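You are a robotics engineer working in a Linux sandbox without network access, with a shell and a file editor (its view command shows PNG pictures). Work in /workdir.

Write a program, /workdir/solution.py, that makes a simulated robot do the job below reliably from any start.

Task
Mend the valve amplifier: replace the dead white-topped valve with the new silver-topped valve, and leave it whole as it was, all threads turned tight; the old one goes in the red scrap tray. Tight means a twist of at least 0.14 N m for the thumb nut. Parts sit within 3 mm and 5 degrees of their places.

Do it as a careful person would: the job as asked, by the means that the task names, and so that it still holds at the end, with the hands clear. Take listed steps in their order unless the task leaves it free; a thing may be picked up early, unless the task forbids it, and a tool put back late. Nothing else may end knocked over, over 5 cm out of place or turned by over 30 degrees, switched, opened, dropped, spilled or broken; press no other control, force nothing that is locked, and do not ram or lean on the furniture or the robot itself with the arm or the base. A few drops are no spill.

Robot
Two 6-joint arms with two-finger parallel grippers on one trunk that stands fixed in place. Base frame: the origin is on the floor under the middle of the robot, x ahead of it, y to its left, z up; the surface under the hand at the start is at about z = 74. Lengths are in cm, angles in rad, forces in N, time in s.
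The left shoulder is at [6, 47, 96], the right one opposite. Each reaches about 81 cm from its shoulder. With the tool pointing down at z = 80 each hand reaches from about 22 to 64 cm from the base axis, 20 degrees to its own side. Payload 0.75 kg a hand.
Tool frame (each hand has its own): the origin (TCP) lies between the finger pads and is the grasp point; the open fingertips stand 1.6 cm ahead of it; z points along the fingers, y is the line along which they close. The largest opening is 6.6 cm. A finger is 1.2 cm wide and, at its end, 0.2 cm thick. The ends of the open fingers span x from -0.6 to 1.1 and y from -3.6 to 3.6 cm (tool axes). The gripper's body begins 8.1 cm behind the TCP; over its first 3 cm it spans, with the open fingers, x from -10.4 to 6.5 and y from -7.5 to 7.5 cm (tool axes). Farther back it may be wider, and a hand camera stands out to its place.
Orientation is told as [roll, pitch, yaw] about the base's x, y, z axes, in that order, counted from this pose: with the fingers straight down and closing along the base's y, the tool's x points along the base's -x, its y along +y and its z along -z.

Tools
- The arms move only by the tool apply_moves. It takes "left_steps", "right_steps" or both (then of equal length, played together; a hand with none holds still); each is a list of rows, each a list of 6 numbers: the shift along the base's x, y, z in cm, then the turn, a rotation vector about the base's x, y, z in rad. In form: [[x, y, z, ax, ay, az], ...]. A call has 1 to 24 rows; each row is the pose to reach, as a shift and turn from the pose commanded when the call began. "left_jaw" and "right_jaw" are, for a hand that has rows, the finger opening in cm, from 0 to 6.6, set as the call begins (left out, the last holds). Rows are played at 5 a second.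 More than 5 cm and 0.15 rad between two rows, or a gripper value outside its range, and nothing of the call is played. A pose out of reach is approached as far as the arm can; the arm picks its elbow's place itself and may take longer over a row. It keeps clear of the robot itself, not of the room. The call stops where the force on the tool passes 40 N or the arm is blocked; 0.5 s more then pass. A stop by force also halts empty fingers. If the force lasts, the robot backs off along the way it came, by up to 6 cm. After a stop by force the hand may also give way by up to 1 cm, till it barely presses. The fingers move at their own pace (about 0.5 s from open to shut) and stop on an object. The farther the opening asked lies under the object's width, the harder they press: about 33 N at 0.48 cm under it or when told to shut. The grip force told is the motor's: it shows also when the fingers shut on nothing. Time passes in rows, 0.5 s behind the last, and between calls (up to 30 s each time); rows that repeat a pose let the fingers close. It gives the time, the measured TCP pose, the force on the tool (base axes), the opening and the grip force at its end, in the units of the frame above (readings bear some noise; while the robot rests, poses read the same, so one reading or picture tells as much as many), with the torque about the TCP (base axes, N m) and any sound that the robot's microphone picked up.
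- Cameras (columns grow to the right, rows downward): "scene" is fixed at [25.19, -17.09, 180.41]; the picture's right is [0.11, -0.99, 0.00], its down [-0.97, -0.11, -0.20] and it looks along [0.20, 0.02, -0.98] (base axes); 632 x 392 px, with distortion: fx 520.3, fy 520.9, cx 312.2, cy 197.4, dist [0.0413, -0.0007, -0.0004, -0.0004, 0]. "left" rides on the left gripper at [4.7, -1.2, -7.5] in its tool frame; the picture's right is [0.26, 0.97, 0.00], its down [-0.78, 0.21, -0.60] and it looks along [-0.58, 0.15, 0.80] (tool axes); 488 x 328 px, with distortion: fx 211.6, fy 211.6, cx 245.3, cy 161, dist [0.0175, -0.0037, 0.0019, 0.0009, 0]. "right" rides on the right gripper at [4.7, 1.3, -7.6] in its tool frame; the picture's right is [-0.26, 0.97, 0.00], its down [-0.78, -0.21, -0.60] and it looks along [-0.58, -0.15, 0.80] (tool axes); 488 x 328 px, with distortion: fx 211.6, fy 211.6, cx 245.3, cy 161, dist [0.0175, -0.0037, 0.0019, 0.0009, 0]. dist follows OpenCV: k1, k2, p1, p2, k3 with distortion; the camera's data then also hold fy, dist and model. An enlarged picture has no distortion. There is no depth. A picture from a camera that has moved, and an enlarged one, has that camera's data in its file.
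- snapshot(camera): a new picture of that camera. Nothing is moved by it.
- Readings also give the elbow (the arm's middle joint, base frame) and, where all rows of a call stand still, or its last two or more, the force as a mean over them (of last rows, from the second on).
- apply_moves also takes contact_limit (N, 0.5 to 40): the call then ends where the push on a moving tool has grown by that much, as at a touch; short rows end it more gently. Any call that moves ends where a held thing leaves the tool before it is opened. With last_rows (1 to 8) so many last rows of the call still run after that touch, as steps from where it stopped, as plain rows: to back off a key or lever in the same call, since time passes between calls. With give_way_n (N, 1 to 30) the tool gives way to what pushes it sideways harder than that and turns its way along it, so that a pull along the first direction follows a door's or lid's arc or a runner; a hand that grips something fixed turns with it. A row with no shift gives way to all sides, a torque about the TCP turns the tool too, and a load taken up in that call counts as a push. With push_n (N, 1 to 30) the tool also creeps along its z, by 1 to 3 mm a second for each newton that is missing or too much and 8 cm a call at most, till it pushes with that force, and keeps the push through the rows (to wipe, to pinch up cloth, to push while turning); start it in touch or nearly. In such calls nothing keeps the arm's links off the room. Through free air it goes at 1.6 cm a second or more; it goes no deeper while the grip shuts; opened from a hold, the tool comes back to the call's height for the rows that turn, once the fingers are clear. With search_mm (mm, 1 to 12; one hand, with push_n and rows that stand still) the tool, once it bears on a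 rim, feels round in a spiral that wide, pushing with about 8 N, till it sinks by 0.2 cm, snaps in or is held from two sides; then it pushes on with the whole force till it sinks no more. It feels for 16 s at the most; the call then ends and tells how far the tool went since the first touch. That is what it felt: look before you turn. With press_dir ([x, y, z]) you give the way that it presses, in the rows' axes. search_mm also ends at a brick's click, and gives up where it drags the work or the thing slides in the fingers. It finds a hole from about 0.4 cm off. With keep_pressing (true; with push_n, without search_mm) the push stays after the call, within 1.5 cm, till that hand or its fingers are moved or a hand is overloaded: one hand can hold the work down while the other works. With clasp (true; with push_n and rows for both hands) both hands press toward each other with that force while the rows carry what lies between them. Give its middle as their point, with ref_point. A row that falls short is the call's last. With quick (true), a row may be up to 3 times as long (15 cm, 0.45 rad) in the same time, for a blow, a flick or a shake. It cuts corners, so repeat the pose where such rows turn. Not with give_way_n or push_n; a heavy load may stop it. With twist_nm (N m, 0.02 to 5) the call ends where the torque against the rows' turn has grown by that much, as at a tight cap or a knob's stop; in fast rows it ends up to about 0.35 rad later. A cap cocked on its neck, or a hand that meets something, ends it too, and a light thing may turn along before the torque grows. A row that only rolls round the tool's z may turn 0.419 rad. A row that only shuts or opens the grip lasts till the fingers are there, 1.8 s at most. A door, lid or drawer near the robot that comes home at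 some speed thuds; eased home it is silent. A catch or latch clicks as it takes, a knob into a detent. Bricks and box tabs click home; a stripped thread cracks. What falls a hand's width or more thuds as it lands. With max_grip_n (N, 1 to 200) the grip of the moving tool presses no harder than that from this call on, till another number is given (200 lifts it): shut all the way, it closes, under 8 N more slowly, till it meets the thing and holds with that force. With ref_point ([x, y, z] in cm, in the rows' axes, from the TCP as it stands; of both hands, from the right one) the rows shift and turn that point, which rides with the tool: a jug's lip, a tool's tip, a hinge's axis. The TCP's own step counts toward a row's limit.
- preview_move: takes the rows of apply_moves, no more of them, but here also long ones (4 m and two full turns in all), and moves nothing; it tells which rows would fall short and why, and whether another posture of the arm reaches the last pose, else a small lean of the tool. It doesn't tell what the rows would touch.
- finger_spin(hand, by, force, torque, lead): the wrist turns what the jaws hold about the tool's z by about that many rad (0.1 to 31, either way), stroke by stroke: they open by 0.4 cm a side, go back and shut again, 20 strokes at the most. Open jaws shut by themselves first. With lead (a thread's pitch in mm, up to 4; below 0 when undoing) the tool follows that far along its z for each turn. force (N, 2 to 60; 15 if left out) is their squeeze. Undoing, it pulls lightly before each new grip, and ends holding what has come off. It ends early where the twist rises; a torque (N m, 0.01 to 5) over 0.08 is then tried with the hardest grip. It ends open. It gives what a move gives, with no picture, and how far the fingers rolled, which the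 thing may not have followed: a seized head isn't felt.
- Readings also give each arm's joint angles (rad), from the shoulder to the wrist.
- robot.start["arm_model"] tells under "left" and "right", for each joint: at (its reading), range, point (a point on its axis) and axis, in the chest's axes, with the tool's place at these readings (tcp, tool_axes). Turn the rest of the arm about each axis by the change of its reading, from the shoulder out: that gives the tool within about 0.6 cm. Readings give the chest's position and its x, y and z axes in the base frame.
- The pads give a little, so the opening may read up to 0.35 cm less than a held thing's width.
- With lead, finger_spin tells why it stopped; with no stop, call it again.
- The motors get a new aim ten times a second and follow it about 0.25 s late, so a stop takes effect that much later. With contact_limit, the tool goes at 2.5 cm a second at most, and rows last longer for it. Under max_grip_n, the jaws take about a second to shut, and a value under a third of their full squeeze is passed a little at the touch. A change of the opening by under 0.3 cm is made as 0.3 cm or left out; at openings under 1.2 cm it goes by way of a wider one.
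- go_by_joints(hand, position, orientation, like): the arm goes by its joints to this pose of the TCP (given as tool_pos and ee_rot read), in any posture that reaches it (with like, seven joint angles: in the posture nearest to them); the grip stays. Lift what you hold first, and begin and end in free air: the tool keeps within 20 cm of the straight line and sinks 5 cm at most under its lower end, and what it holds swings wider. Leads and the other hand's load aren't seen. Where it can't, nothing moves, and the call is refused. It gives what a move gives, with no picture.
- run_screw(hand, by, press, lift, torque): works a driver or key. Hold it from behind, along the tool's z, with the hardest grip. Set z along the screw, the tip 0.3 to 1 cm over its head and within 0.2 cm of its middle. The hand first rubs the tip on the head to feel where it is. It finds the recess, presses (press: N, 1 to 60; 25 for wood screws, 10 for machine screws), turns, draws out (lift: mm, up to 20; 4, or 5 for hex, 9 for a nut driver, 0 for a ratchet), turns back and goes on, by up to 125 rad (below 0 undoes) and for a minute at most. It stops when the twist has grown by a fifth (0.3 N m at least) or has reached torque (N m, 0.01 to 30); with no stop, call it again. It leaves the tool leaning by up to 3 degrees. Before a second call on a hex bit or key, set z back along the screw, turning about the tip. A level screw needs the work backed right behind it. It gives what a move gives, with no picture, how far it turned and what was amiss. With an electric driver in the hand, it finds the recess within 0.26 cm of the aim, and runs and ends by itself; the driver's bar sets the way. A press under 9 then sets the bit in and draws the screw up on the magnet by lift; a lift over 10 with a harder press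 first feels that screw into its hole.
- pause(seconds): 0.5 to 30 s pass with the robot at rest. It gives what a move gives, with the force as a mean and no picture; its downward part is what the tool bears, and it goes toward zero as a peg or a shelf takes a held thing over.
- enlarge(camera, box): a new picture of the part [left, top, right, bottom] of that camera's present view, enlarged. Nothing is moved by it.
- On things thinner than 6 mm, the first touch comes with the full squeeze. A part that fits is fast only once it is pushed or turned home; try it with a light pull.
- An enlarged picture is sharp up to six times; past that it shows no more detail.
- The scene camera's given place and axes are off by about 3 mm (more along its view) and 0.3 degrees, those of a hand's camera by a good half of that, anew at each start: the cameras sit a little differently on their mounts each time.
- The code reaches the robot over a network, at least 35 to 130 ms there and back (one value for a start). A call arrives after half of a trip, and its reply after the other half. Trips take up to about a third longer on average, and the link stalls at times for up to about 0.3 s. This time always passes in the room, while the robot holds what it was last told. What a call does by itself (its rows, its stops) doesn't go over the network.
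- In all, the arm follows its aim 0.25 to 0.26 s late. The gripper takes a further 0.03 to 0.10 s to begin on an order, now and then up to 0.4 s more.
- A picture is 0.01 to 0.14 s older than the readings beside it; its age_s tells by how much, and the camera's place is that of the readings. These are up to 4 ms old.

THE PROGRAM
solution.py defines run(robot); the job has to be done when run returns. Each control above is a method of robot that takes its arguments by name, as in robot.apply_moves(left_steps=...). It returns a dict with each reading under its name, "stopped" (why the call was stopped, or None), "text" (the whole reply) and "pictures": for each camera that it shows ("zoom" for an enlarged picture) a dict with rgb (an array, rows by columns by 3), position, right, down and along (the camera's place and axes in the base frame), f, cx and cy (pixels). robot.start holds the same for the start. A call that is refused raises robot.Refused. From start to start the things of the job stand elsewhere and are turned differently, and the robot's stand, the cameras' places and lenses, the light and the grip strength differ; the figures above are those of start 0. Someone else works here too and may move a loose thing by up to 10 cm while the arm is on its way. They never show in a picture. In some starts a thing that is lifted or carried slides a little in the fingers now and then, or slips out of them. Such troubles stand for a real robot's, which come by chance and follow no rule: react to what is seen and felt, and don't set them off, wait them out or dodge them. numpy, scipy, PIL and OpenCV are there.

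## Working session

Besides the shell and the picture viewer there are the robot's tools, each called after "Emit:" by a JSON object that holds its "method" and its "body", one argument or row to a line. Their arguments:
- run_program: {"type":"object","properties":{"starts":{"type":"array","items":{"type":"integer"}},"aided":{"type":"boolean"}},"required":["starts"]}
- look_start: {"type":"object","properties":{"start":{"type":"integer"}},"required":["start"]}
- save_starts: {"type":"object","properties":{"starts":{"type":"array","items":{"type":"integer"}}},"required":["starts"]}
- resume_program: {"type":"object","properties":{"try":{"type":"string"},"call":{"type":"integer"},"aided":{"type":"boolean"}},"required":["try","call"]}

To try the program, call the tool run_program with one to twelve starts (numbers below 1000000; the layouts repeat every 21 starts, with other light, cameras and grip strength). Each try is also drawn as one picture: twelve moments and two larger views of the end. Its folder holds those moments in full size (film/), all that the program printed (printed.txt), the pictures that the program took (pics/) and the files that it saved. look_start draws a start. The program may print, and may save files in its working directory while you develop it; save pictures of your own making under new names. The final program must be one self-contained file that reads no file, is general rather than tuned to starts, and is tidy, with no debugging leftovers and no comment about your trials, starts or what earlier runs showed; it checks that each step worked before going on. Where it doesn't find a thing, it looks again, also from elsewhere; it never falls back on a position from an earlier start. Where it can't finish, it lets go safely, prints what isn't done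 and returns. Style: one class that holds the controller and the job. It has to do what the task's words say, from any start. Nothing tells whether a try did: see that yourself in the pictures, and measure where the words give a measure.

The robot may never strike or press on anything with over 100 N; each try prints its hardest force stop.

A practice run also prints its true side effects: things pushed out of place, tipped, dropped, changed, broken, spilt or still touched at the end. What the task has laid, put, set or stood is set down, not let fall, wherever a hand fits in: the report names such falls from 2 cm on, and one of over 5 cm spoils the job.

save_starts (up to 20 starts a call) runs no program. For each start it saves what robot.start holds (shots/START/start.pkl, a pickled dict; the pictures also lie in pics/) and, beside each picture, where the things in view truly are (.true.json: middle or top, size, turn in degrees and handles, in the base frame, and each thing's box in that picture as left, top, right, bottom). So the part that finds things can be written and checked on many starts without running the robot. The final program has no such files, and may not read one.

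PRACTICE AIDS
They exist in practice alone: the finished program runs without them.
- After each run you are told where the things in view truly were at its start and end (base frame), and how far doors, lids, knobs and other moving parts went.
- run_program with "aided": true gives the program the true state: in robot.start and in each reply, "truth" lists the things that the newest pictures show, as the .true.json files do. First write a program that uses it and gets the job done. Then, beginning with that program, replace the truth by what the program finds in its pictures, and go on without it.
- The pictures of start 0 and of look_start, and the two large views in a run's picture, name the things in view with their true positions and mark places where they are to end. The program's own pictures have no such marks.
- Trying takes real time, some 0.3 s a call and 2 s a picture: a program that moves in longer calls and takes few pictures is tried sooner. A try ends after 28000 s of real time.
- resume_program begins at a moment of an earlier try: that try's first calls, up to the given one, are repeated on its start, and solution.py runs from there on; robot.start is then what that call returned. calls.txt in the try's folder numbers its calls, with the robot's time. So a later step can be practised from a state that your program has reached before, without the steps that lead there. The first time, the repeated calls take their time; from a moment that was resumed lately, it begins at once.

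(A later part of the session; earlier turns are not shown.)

```bash
cd /workdir; wc -l src/*.py; cat src/e_control.py
```

```text
   95 src/a_geometry.py
  134 src/b_shapes.py
  203 src/c_models.py
  220 src/d_vision.py
  300 src/e_control.py
  184 src/f_sensing.py
  267 src/g_handling.py
  268 src/h_job.py
 1671 total
# ------------------------------------------------------------------------------------------------- robot
# A Kalman filter holds, for each arm, its joints' zero errors, their bending under weight, its shoulder's
# place and what is left over in the present posture, and last the amplifier's place and heading.

TABLE, BODY_X, COLUMN, NEAR_X, FAR_X = 74 * EZ, 12, 13, 24, 63
ARM_DOUBT = np.array([.012, .025, .03, .03, .04, .03, 0, .015, .015, .02, .03, 0, .4, .4, .3])
POSTURE_DOUBT = np.array([.003, .004, .005, .008, .008, .01])
COMPLIANCE = np.array([0, 3e-5, 3e-5, 0, 0, 0])
ROLL, HOVER = np.eye(6)[5], .6
STROKE, THREAD, LEAD, TIGHT, TOUCH = 2.88, 38., .0127, .14, 12


class Trouble(Exception):
    """A step did not go as it should."""


class Mender:
    def __init__(self, robot):
        self.robot, self.now = robot, robot.start
        self.state = np.zeros(46)
        self.cov = np.diag(np.r_[ARM_DOUBT, POSTURE_DOUBT, ARM_DOUBT, POSTURE_DOUBT, np.zeros(4)] ** 2)
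        self.right, self.left = self.new_hand('right', 1), self.new_hand('left', -1)
        self.hands = self.right, self.left
        self.things, self.dead = {}, None
        self.add('cage', CAGE, pose(DECK_Z * EZ))
        self.add('retainer', RETAINER, pose(RETAINER_Z * EZ))
        for name, side in ('right', -1), ('left', 1):
            self.add(name + ' nut', NUT, pose([0, side * NUT_Y, NUT_Z]))
            self.add(name + ' cap', CAP, pose([0, side * CAP_Y, CAP_Z]))
            self.add(name + ' valve', VALVE, pose([0, side * VALVE_Y, SOCKET_Z]))
        for name, sort in ('block', BLOCK), ('tray', TRAY), ('new valve', VALVE):
            self.add(name, sort)

    def add(self, name, sort, seat=None):
        """A thing has a pose T, which is None while it is held or missing; then last tells where it was.

        Of a nut, screwed tells by what angle it is on its thread.
        """
        self.things[name] = Record(name=name, sort=sort, seat=seat, T=seat, fitted=seat is not None, last=None,
                                   unrest=.04, screwed=THREAD)

    def holder(self, thing):
        return next((hand for hand in self.hands if hand.held is thing), None)

    def new_hand(self, name, side):
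        picture = self.now['pictures'][name]
        read = pose(self.now[name + '_tool_pos'],
                    Rotation.from_euler('xyz', self.now[name + '_ee_rot']).as_matrix() @ DOWN)
        return Record(name=name, side=side, slot=0 if side > 0 else 21,
                      shoulder=SHOULDER * [1, side, 1] + self.now['chest position'],
                      mount=inv(read) @ camera_pose(picture), f=picture['f'], cast=colour_cast(picture['rgb']),
                      c=np.array([picture['cx'], picture['cy']]), size=np.array(picture['rgb'].shape[1::-1]),
                      command=None, way=np.zeros(6), adrift=True, held=None, taken=None, grip=None, balked=[])

    # ------------------------------------------------------------------------------- where the hands are

    def joints(self, hand):
        return np.delete(self.now[hand.name + '_joint angles'], 2)

    def width(self, hand):
        return self.now[hand.name + '_grip_width']

    def bench(self, state=None):
        """The bench frame in the robot's base frame."""
        state = self.state if state is None else state
        return pose(TABLE + state[42:45]) @ turned(state[45])

    def errors(self, hand, q, state):
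        """An arm's shoulder in the bench frame, and how far its joints truly are from their readings q."""
        own = state[hand.slot:hand.slot + 21]
        return (inv(self.bench(state)) @ pose(hand.shoulder + own[12:15]),
                own[:6] + own[6:12] * burden(q, hand.side) + own[15:])

    def where(self, hand, q=None, state=None):
        """The tool's true pose in the bench frame."""
        q = self.joints(hand) if q is None else q
        shoulder, bend = self.errors(hand, q, self.state if state is None else state)
        return shoulder @ forward(q + bend, hand.side)[0]

    def solve(self, hand, goal):
        """The joint readings with which the tool is truly at goal."""
        q = self.joints(hand)
        for _ in range(3):
            shoulder, bend = self.errors(hand, q, self.state)
            q = inverse(inv(shoulder) @ goal, hand.side, LOWEST[2] + .02 + bend[2]) - bend
        return q

    def forget_posture(self, hand, turn):
        """Let the errors that belong to one posture fade, after the joints have turned so far."""
        keep, fresh, span = np.ones(46), np.zeros(46), slice(hand.slot + 15, hand.slot + 21)
        keep[span], fresh[span] = np.exp(-turn / .5), POSTURE_DOUBT ** 2
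        self.state = self.state * keep
        self.cov = self.cov * np.outer(keep, keep) + np.diag(fresh * (1 - keep ** 2))

    # -------------------------------------------------------------------------------------------- moving

    def act(self, control, **arguments):
        before = [self.joints(hand) for hand in self.hands]
        self.now = getattr(self.robot, control)(**arguments)
        for hand, q in zip(self.hands, before):
            self.forget_posture(hand, norm(self.joints(hand) - q))
            if self.now['stopped']:
                self.lose_command(hand)

    def lose_command(self, hand):
        """After a stop the commanded poses of both hands are the measured ones."""
        hand.command, hand.way, hand.adrift = self.joints(hand), np.zeros(6), True

    def eased(self, hand):
        """The command with which an arm stays as it is; aimed past its friction, it would creep on."""
        if not (hand.adrift or hand.way.any()):
            return hand.command
        q, hand.way = self.joints(hand), np.zeros(6)
        return q + lag(q, hand.side, 0)

    def anchor(self, hand):
        """Command the pose that a hand is in, so that later rows count from a known command."""
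        command = self.eased(hand)
        T = forward(command, hand.side)[0]
        self.act('go_by_joints', hand=hand.name, position=list(T[:3, 3] + hand.shoulder),
                 orientation=list(Rotation.from_matrix(T[:3, :3] @ DOWN).as_euler('xyz')),
                 like=list(np.insert(command, 2, 0)))
        if not self.now['stopped']:
            hand.command, hand.adrift = command, False

    def play(self, hand, commands, jaw=None):
        """Send joint commands as rows, split where they are too long."""
        rows, last = [], hand.command
        for command in commands:
            step = gap(forward(command, hand.side)[0], forward(last, hand.side)[0])
            rolls_only = np.allclose(command[:5], last[:5])
            parts = abs(command[5] - last[5]) / .4 if rolls_only else max(norm(step[:3]) / 4.5, norm(step[3:]) / .135)
            rows += list(np.linspace(last, command, int(parts) + 2)[1:])
            last = command
        options = {} if jaw is None else {hand.name + '_jaw': jaw}
        for first in range(0, len(rows), 24):
            batch, origin = rows[first:first + 24], forward(hand.command, hand.side)[0]
            options[hand.name + '_steps'] = [list(gap(forward(row, hand.side)[0], origin)) for row in batch]
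            self.act('apply_moves', **options)
            hand.command = batch[-1]
            if self.now['stopped'] or 'out of reach' in self.now['text']:
                self.lose_command(hand)
                if self.now['stopped'] or np.abs(hand.command - batch[-1]).max() > .1:
                    raise Trouble(f'the {hand.name} arm was stopped ({self.now["stopped"] or "out of reach"})')

    def follow(self, hand, path, jaw=None):
        """Take the joints along a path of readings, allowing for weight and friction."""
        commands, last = [], self.joints(hand)
        for q in path:
            moving = np.abs(q - last) > .0012
            hand.way, last = np.where(moving, np.sign(q - last), hand.way), np.where(moving, q, last)
            commands.append(q + lag(q, hand.side, hand.way))
        self.play(hand, commands, jaw)

    def inch(self, hand, change, rows=2):
        """Turn some joints a little, while friction keeps the others exactly where they are."""
        q, moving = self.joints(hand), np.abs(change) > .0008
        way = np.where(moving, np.sign(change), hand.way)
        command = hand.command + lag(q, hand.side, way) - lag(q, hand.side, hand.way)
        hand.way = way
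        self.play(hand, np.linspace(command, command + change * moving, rows + 1)[1:])

    def straight(self, hand, start, goal, pace):
        step = gap(goal, start)
        count = int(max(norm(step[:3]) / pace, norm(step[3:]) / min(.11, .06 * pace))) + 1
        return [self.solve(hand, shifted(start, step * (k + 1) / count)) for k in range(count)]

    def glide(self, hand, goal, pace=1.):
        """Move in a straight line, by pace cm a row."""
        path = self.straight(hand, self.where(hand), goal, pace)
        if not (within_range(path, .07) and np.abs(np.diff([self.joints(hand)] + path, axis=0)).max() < 1):
            raise Trouble(f'the {hand.name} arm cannot go straight there')
        self.follow(hand, path)

    def rise(self, hand, height, pace=1.5):
        self.glide(hand, shifted(self.where(hand), height * EZ), pace)

    def set_jaw(self, hand, opening):
        self.play(hand, [self.eased(hand)] * 2, jaw=opening)

    def roll(self, hand, angle):
        """Turn the last joint by an angle."""
        self.play(hand, [hand.command + ROLL * angle])

    # ------------------------------------------------------------------------------------------ planning

    def scene(self, without=None, small=True):
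        """The shape of all that is known to stand on the bench, or of all but the small round parts."""
        return shape(CHASSIS + [piece for thing in self.things.values()
                                if thing.T is not None and thing is not without and (small or thing.sort.folds)
                                for piece in placed(thing.sort.shape.pieces, thing.T)])

    def other_hand(self, hand):
        other = self.left if hand is self.right else self.right
        body = [solid(*corners)[0] for corners in HAND_BOXES]
        return placed(finger_solids(self.width(other)) + body, self.where(other))

    def clearance(self, points, T, scene):
        """The room to spare round some points of a hand at T; there is none at the robot's own body."""
        spots, room = moved(T, points[:, :3]), points[:, 3]
        under, (x, y, _) = (spots[:, 2] - room).min() + .3, moved(self.bench(), spots).T
        if under < 0 or x.min() < BODY_X or np.hypot(x - SHOULDER[0], np.abs(y) + SHOULDER[1]).min() < COLUMN:
            return -1
        return min(under, (distance(scene, spots) - room).min())

    def swings(self, hand, start, goal):
        """Paths of the joints between two poses: with the tool going straight, and with each joint turning evenly."""
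        first, last = self.joints(hand) if start is None else self.solve(hand, start), self.solve(hand, goal)
        ends = [self.where(hand, q)[:3, 3] for q in (first, last)]
        arc = np.linspace(first, last, int(max(norm(ends[1] - ends[0]) / 3, np.abs(last - first).max() / .12)) + 2)
        yield [pose(place, self.where(hand, q)[:3, :3]) for place, q in zip(np.linspace(*ends, len(arc)), arc)], arc
        yield [self.where(hand, q) for q in arc], arc

    def travel(self, hand, goal, jaw=None):
        """Go to a pose by the lowest way over whatever stands in between."""
        if hand.adrift:
            self.anchor(hand)
        jaw = None if hand.held else jaw
        here, points = self.where(hand), hand_points(max(self.width(hand), jaw or 0))
        scene = shape(self.scene().pieces + self.other_hand(hand))
        if hand.held:
            load = hand.held.sort.points
            points = np.vstack([points, np.c_[moved(hand.grip, load[:, :3]), load[:, 3]]])
        rises = (np.arange(0, max(1, 35 - T[2, 3]), 2.5) for T in (here, goal))
        for first, last in sorted(product(*rises), key=norm):
            up, over = shifted(here, first * EZ), shifted(goal, last * EZ)
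            for poses, arc in self.swings(hand, up if first else None, over):
                if all(self.clearance(points, T, scene) > 1.4 for T in poses):
                    swing = [self.solve(hand, T) for T in poses[1:]]
                    path = self.straight(hand, here, up, 2.5) * bool(first) + swing
                    path += (swing[-1:] + self.straight(hand, over, goal, 2)) * bool(last)
                    if within_range(path, .07) and np.abs(swing - arc[1:]).max() < .6:
                        return self.follow(hand, path, jaw=jaw)
        raise Trouble(f'the {hand.name} arm has no free way')

    def effort(self, hand, T, opening, scene, lift=0., askew=.02):
        """How awkward it is to work at T and to go straight up from there; infinite if it cannot be done.

        Poses in which the hand has already had trouble count as awkward, so that it tries another way.
        """
        points = hand_points(opening)
        if self.clearance(points, T, scene) < 0:
            return np.inf
        path = [self.solve(hand, shifted(T, height * EZ)) for height in (0, lift, lift + 4)]
        if not within_range(path, .04) or np.abs(path[2] - path[0]).max() > 1:
            return np.inf
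        poses = [self.where(hand, q) for q in path]
        leaning = max(norm(gap(P, T)[3:]) for P in poses[:2])
        room = -1 if leaning > askew else min(self.clearance(points, P, scene) for P in poses)
        beyond = max(0, moved(self.bench() @ T, HAND_BODY)[:, 0].max() - FAR_X)
        margins = (HIGHEST - path[0])[[1, 2, 4]]
        cramped = max(0, .8 - room) + np.maximum([.1, .3, .1] - margins, 0) @ [20, 4, 20] + .1 * abs(path[0][5])
        troubles = sum(norm(gap(T, P) * [1, 1, 1, 15, 15, 15]) < 3 for P in hand.balked)
        return np.inf if room < 0 else 20 * leaning + cramped + .3 * beyond + troubles

    def plan(self, thing, grips, goals, hands):
        """The easiest hand, grip and goal for a thing, of grips and goals given with their own costs.

        A round thing arrives turned about its axis as suits the grip. Where the fingers reach below a thing,
        it is let go a little above its goal.
        """
        sort, scene, best = thing.sort, self.scene(without=thing), Record(cost=np.inf)

        def effort(hand, T, grip, give):
            short = lacking(T @ grip, sort.opening) * bool(give)
            return np.inf if short > give else short + self.effort(
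                hand, shifted(T @ grip, short * EZ), sort.opening, scene, sort.guided * (T[2, 3] > 2), sort.askew)

        holder, goals = self.holder(thing), sorted(goals, key=lambda goal: goal[0])
        takes = [(cost + 3 * (hand is self.left), hand, grip) for hand in hands for cost, grip in grips]
        if holder:
            takes = [(0, holder, inv(holder.grip)) for _, grip in grips if abs(tilt(grip) - tilt(holder.grip)) < .3][:1]
        for so_far, hand, grip in sorted(takes, key=lambda take: take[0]):
            if not holder and so_far < best.cost:
                so_far += effort(hand, thing.T, grip, 0)
            spin = turned(0 if sort.folds else wrapped(np.arctan2(grip[0, 1], grip[1, 1]), np.pi))
            for cost, goal in takewhile(lambda goal: so_far + goal[0] < best.cost - .1, goals):
                cost += so_far + effort(hand, goal @ spin, grip, 1)
                if cost < best.cost:
                    best = Record(cost=cost, hand=hand, grip=grip, goal=goal @ spin)
        return best

    def parking(self, thing, spot, yaws=None):
        """Free places on the table for a thing, each with a cost for lying off a spot or its mirror image."""
        sort, scene, places = thing.sort, self.scene(without=thing), []
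        yaws = headings(1 if sort.folds else 8) if yaws is None else yaws
        for step, side, yaw in product(square(8, 4), (1, -1), yaws):
            T = pose(([*spot, 0] + step) * [1, side, 1]) @ turned(yaw) @ sort.rests[0]
            points = moved(T, sort.points[:, :3])
            if distance(scene, points).min() > 3 and moved(self.bench(), points)[:, 0].min() > NEAR_X:
                places.append((.3 * norm(step) + (side < 0), T))
        return places

    def in_front(self, x, y, z, yaw=0., lean=0.):
        """A pose of the tool given in the robot's base frame, leaning the way that its camera looks."""
        return inv(self.bench()) @ pose([x, y, z]) @ grip_pose(0, yaw, -lean)

    def stand_by(self, hand):
        self.travel(hand, self.in_front(27, -40 * hand.side, 104, .3 * hand.side), jaw=6.6)
```

```bash
cd /workdir; cat src/g_handling.py
```

```text
    # ------------------------------------------------------------------------------------------ handling

    def trim(self, hand, goal, point=PAD, turning=False, above=0., within=.003):
        """Bring a point of the tool to its place at goal, or to where the shoulder alone will lower it there.

        The wrist makes small corrections; for a large one, or one in height, the arm comes down anew.
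        """
        weights, bias, free = np.diag([1, 1, 1, 0, 0, 20 * turning]), 0, [1, 3, 4, 5]
        for tries_left in range(6, -1, -1):
            T, change = self.where(hand), np.zeros(6)
            J = np.kron(np.eye(2), self.bench()[:3, :3].T) @ jacobian(self.joints(hand), hand.side, point)
            miss = np.r_[moved(goal, point) - moved(T, point), gap(goal, T)[3:]]
            change[free] = np.linalg.lstsq(weights @ J[:, free], weights @ miss, rcond=.002)[0]
            leaning = norm(gap(self.where(hand, self.solve(hand, goal)), shifted(T, J @ change))[3:5])
            change[1], low = 0, miss[2] + above
            coarse = abs(low) > .3 or np.abs(change[3:5]).max() > .03 or leaning > .04
            if not tries_left or not coarse and np.abs(change).max() < within:
                break
            if coarse and tries_left > 2:
                bias = np.clip(bias + .6 * low, -.6, .6)
                aim = shifted(goal, (above + bias) * EZ)
                aim = shifted(aim, (moved(goal, point) - moved(self.where(hand, self.solve(hand, goal)), point)))
                self.glide(hand, shifted(aim, 1.2 * EZ))
                self.glide(hand, aim, .5)
            else:
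                self.inch(hand, np.clip(change, -.03, .03), rows=1)
        if norm(miss[:3] + above * EZ) > .7 + above / 2:
            raise Trouble(f'the {hand.name} hand does not get to its place')

    def lower(self, hand, depth, point):
        """Lower a point of the tool by the shoulder alone, by a depth or till the tool bears on something."""
        steps = int(abs(depth) / .3) + 1
        for _ in range(steps):
            self.inch(hand, np.eye(6)[1] * -depth / steps / jacobian(self.joints(hand), hand.side, point)[2, 1], rows=1)
            if self.now[hand.name + '_contact_force'][2] > TOUCH:
                break

    def settle(self, hand, goal, point, turning=False, beyond=0.):
        """From just above, bring a point of the tool down to its place at goal, or try to bring it beyond."""
        self.trim(hand, goal, point, turning, HOVER)
        self.lower(hand, max(0, (moved(self.where(hand), point) - moved(goal, point))[2] + beyond), point)

    def press(self, hand, goal, force):
        """Aim at a pose and as far beyond it, downward, as gives a force there."""
        q = self.solve(hand, goal)
        torques = -force * jacobian(q, hand.side, PAD)[2]
        hand.way = np.where(COMPLIANCE > 0, np.sign(torques), hand.way)
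        command = q + lag(q, hand.side, hand.way) + COMPLIANCE * torques
        self.play(hand, np.linspace(hand.command, command, 5)[1:])

    def headroom(self, thing, T):
        """How far above a grip the fingertips are well clear of the thing."""
        top = (moved(thing.T, thing.sort.points[:, :3])[:, 2] + thing.sort.points[:, 3]).max()
        return top - moved(T, 1.68 * EZ)[2] + 1.8

    def approach(self, hand, thing, grip, spread=.4):
        """Put the open fingers round a thing, after a look at it from just above."""
        sort, room = thing.sort, self.headroom(thing, thing.T @ grip)
        self.travel(hand, shifted(thing.T @ grip, room * EZ), jaw=sort.opening)
        views = self.sight(hand, moved(thing.T, sort.middle), sort.span + 1.5)
        if not self.spot(hand, thing, views[1], .1 if thing.fitted else spread).good and not thing.fitted:
            self.lose(thing, thing.T)
        self.glide(hand, shifted(thing.T @ grip, (room - 1) * EZ))
        self.glide(hand, shifted(thing.T @ grip, HOVER * EZ), .8)
        self.settle(hand, thing.T @ grip, moved(inv(grip), NUT.middle) if sort is NUT else PAD)

    def forget(self, thing, T):
        """Note that a thing has to be looked for near a pose."""
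        thing.T, thing.last, thing.fitted = None, moved(T, thing.sort.middle), False

    def lose(self, thing, T):
        self.forget(thing, T)
        raise Trouble(f'the {thing.name} is not where it was')

    def pinch(self, hand, thing):
        self.set_jaw(hand, 0)
        if abs(self.width(hand) - thing.sort.width) > .4:
            self.lose(thing, thing.T)

    def grasp(self, hand, thing, grip):
        """Shut the fingers on a thing; they centre it and square it to their faces."""
        self.pinch(hand, thing)
        astray = offset(inv(self.where(hand)) @ thing.T @ grip, pose(), PAD)
        hand.taken = hand.grip = nudged(pose(), astray * [1, 0, 1, 0, 1, 0], PAD) @ inv(grip)
        hand.held, thing.T, thing.unrest = thing, None, .04

    def grips(self, sort):
        """Ways to take an upright part from above, each with a cost; a long part anywhere along it."""
        leans = (0,) if sort is NUT else (0, .15, -.15, .3, -.3)
        if not sort.folds:
            return [(abs(lean), grip_pose(sort.hold, yaw, lean) @ TIPS) for lean in leans for yaw in headings(8)]
        return [(abs(lean) + .5 * abs(along) + 2 * higher,
                 pose(along * EY) @ grip_pose(sort.hold - .35 + higher, yaw, lean) @ TIPS)
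                for along, lean, higher, yaw in product((0, 2.5, -2.5, 5, -5), leans, (0, .35), (np.pi / 2, -np.pi / 2))]

    def holds(self, sort, slant):
        """Ways to take a thing whose axis slants by some angle, each with a cost."""
        if sort.folds:
            return self.grips(sort)
        back = pose(-max(.3, 1.4 - sort.width / 2) * EZ)
        return [(abs(lean) + 3 * abs(roll * np.sin(slant)),
                 grip_pose(sort.waist, flip + roll, np.cos(flip) * (lean - slant)) @ back)
                for lean, roll, flip in product((0, .25, -.25, .5, -.5, .7, -.7),
                                                (0, .25, -.25, .45, -.45, 1, -1, 1.57), (0, np.pi))]

    def take(self, thing, plan):
        """Have a thing in a hand as planned, lifted clear."""
        if plan.cost == np.inf:
            raise Trouble(f'there is no good grip for the {thing.name}')
        hand = self.use(plan.hand)
        if not hand.held:
            self.approach(hand, thing, plan.grip)
            self.grasp(hand, thing, plan.grip)
            self.rise(hand, thing.sort.entry + .5, .4)
            self.rise(hand, (thing.sort.guided - thing.sort.entry) * thing.fitted + 1.5)
            thing.fitted = False
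        return hand, plan.goal

    def fetch(self, thing, grips, goals, hands=None, easy=np.inf):
        """Take a thing in one of some grips that suits one of some goals; if that is not easy, move it first."""
        hands = hands or self.hands
        for limit in easy, np.inf, np.inf, np.inf, None:
            self.recall(thing)
            plan = self.plan(thing, grips, goals, hands)
            if thing.fitted or limit is None or plan.cost < limit:
                return self.take(thing, plan)
            self.rearrange(thing, grips[0][1], goals, hands)

    def rearrange(self, thing, grip, goals, hands):
        """Move a thing that lies badly to where a grip is easy, and turn it as near to its usual pose as can be."""
        sort, scene = thing.sort, self.scene(without=thing)

        def effort(hand, T):
            return min(6, self.effort(hand, shifted(T @ grip, .4 * EZ), sort.opening, scene, askew=sort.askew))

        user, holder = min(hands, key=lambda hand: min(effort(hand, T) for _, T in goals)), self.holder(thing)
        turns = [(10 * (slant - sort.slants[0]), rest) for slant, rest in zip(sort.slants, sort.rests)]
        turns += [(1.5, resting(sort, slant)) for slant in (.25, -.25) if len(sort.slants) > 1]
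        places = [(cost + far + 2 * effort(user, T), T @ inv(sort.rests[0]))
                  for far, spot in ((0, (-10, -27)), (2, (-14, -7)))
                  for cost, T in self.parking(thing, spot, headings(8))]
        holds = [(0, inv(holder.grip))] if holder else self.holds(sort, tilt(thing.T))
        places = [(cost + more, T @ rest) for cost, T in places for more, rest in turns]
        plan = self.plan(thing, holds, places, self.hands)
        if plan.cost == np.inf and not holder:
            return self.shove(thing, holds)
        self.set_down(*self.take(thing, plan))
        self.forget(thing, thing.T)

    def shove(self, thing, holds):
        """Push a thing that lies too near something for any grip toward more room, best along its length."""
        sort, scene, best = thing.sort, self.scene(without=thing), Record(cost=np.inf)
        points = moved(thing.T, sort.points[:, :3])
        for yaw in headings(8):
            way = rot(yaw * EZ) @ unit(np.cross(EZ, thing.T[:3, 1]))
            rooms = [distance(scene, points + way * far).min() for far in (2, 4, 6, 8, 10)]
            ahead = moved(self.bench(), points + 10 * way)[:, 0]
            if min(rooms) < -.1 or ahead.min() < NEAR_X or ahead.max() > FAR_X:
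                continue
            worth = 3 * min(rooms[-1], 3) + np.ptp(points @ way) - .1 * ahead.mean()
            for (cost, grip), hand in product(holds, self.hands):
                T, cost = thing.T @ grip, cost - worth + 3 * (hand is self.left)
                behind = (points @ way - sort.points[:, 3]).min() - moved(T, 1.3 * EZ) @ way - 1.6
                path = [shifted(T, way * (behind + far)) for far in (0, 5.5, 11)]
                for T in path:
                    cost += self.effort(hand, T, 1.2, scene) if cost < best.cost else 0
                if cost < best.cost:
                    best = Record(cost=cost, hand=hand, start=path[0], end=path[-1], place=shifted(thing.T, 10 * way))
        if best.cost == np.inf:
            raise Trouble(f'the {thing.name} cannot be reached')
        hand = self.use(best.hand)
        self.travel(hand, shifted(best.start, 5 * EZ), jaw=1.2)
        self.sight(hand)
        self.forget(thing, best.place)
        self.glide(hand, best.start)
        self.glide(hand, best.end, .6)
        self.rise(hand, 5)

    def use(self, hand):
        """Get the other hand out of this one's way."""
        other = self.left if hand is self.right else self.right
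        if -other.side * moved(self.bench(), self.where(other)[:3, 3])[1] < 36:
            self.stand_by(other)
        return hand

    def release(self, hand, T):
        """Let go of the held thing, which now stands at T, and draw back to where the camera sees it."""
        thing = hand.held
        self.set_jaw(hand, thing.sort.opening)
        hand.held, thing.T = None, T
        self.rise(hand, self.headroom(thing, self.where(hand)))
        views = self.sight(hand, moved(T, thing.sort.middle), thing.sort.span + 1.5)
        if not self.spot(hand, thing, views[1], .1 if thing.fitted else .5).good:
            self.lose(thing, T)

    def set_down(self, hand, goal):
        """Lower the held thing onto what is under its goal, and let go."""
        sort = hand.held.sort
        self.travel(hand, shifted(goal @ inv(hand.grip), 2.5 * EZ))
        self.sight(hand)
        short = lacking(goal @ inv(hand.grip), sort.width)
        T = shifted(goal @ inv(hand.grip), short * EZ)
        self.glide(hand, shifted(T, 1.5 * EZ))
        self.glide(hand, shifted(T, HOVER * EZ), .4)
        self.lower(hand, max(0, gap(self.where(hand), T)[2] + .25), PAD)
        if lacking(shifted(T, -.1 * EZ), sort.width):
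            self.lower(hand, -.25, PAD)
        astray = moved(self.where(hand) @ hand.grip, sort.middle) - moved(goal, sort.middle)
        if astray[2] > short + 1.5:
            raise Trouble(f'something is in the way of the {hand.held.name}')
        self.release(hand, shifted(goal, astray * [1, 1, 0]))

    def height_over(self, hand, seat):
        """How high the held part is over its seat. The arm bends when it presses, so this is not kept."""
        kept, mouth = (self.state, self.cov.copy()), hand.held.sort.mouth
        self.sight(hand, slack=2.5)
        height = moved(self.where(hand) @ hand.grip, mouth)[2] - moved(seat, mouth)[2]
        self.state, self.cov = kept
        return height

    def engage(self, hand, seat, feel=False):
        """Start the held part onto the pins or into the hole of its seat, trying round about if it sticks.

        With feel it is twisted till its pins drop in. Gives the seat, turned as the part then is.
        """
        sort = hand.held.sort
        focus, keyed = moved(seat, sort.mouth + sort.entry * EZ), sort.folds == 2

        def over(height):
            return shifted(seat, height * EZ) @ inv(hand.grip)

        self.travel(hand, over(sort.guided + 2.4))
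        self.sight(hand, focus, sort.span + 2)
        self.glide(hand, over(sort.guided + 1.4))
        for aside in np.vstack([np.zeros((3, 3)), .13 * circle(6)[[0, 3, 1, 4, 2, 5]], .25 * circle(6)]):
            self.glide(hand, over(sort.entry + 1.4))
            self.glide(hand, over(sort.entry + HOVER), .4)
            self.sight(hand, focus, sort.span + 2)
            point = moved(hand.grip, sort.mouth)
            self.settle(hand, shifted(over(sort.entry), aside), point, keyed, beyond=1)
            if feel:
                self.twist_in(hand, point)
            if self.height_over(hand, seat) < sort.started:
                return seat @ turned(0 if keyed else gap(self.where(hand) @ hand.grip, seat)[5])
        raise Trouble(f'the {hand.held.name} does not go onto its seat')

    def twist(self, hand):
        """The torque that holds the tool back from turning about its z."""
        return -np.dot(self.now[hand.name + '_torque'], (self.bench() @ self.where(hand))[:3, 2])

    def twist_in(self, hand, point):
        """Turn a valve that bears on its pins till they catch in their holes."""
        way = -np.sign(hand.command[5])
        for _ in range(16):
            self.roll(hand, .07 * way)
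            if abs(self.twist(hand)) > .18:
                self.roll(hand, -.05 * way)
                return self.lower(hand, .4, point)

    def push_home(self, hand, seat, force):
        """Press the engaged part down onto its seat, and see that it is there."""
        for share in (.3, .7, 1):
            self.press(hand, seat @ inv(hand.grip), share * force)
        height = self.height_over(hand, seat)
        self.press(hand, shifted(seat, height * EZ) @ inv(hand.grip), 0)
        if height > .45:
            raise Trouble(f'the {hand.held.name} does not go home')
```

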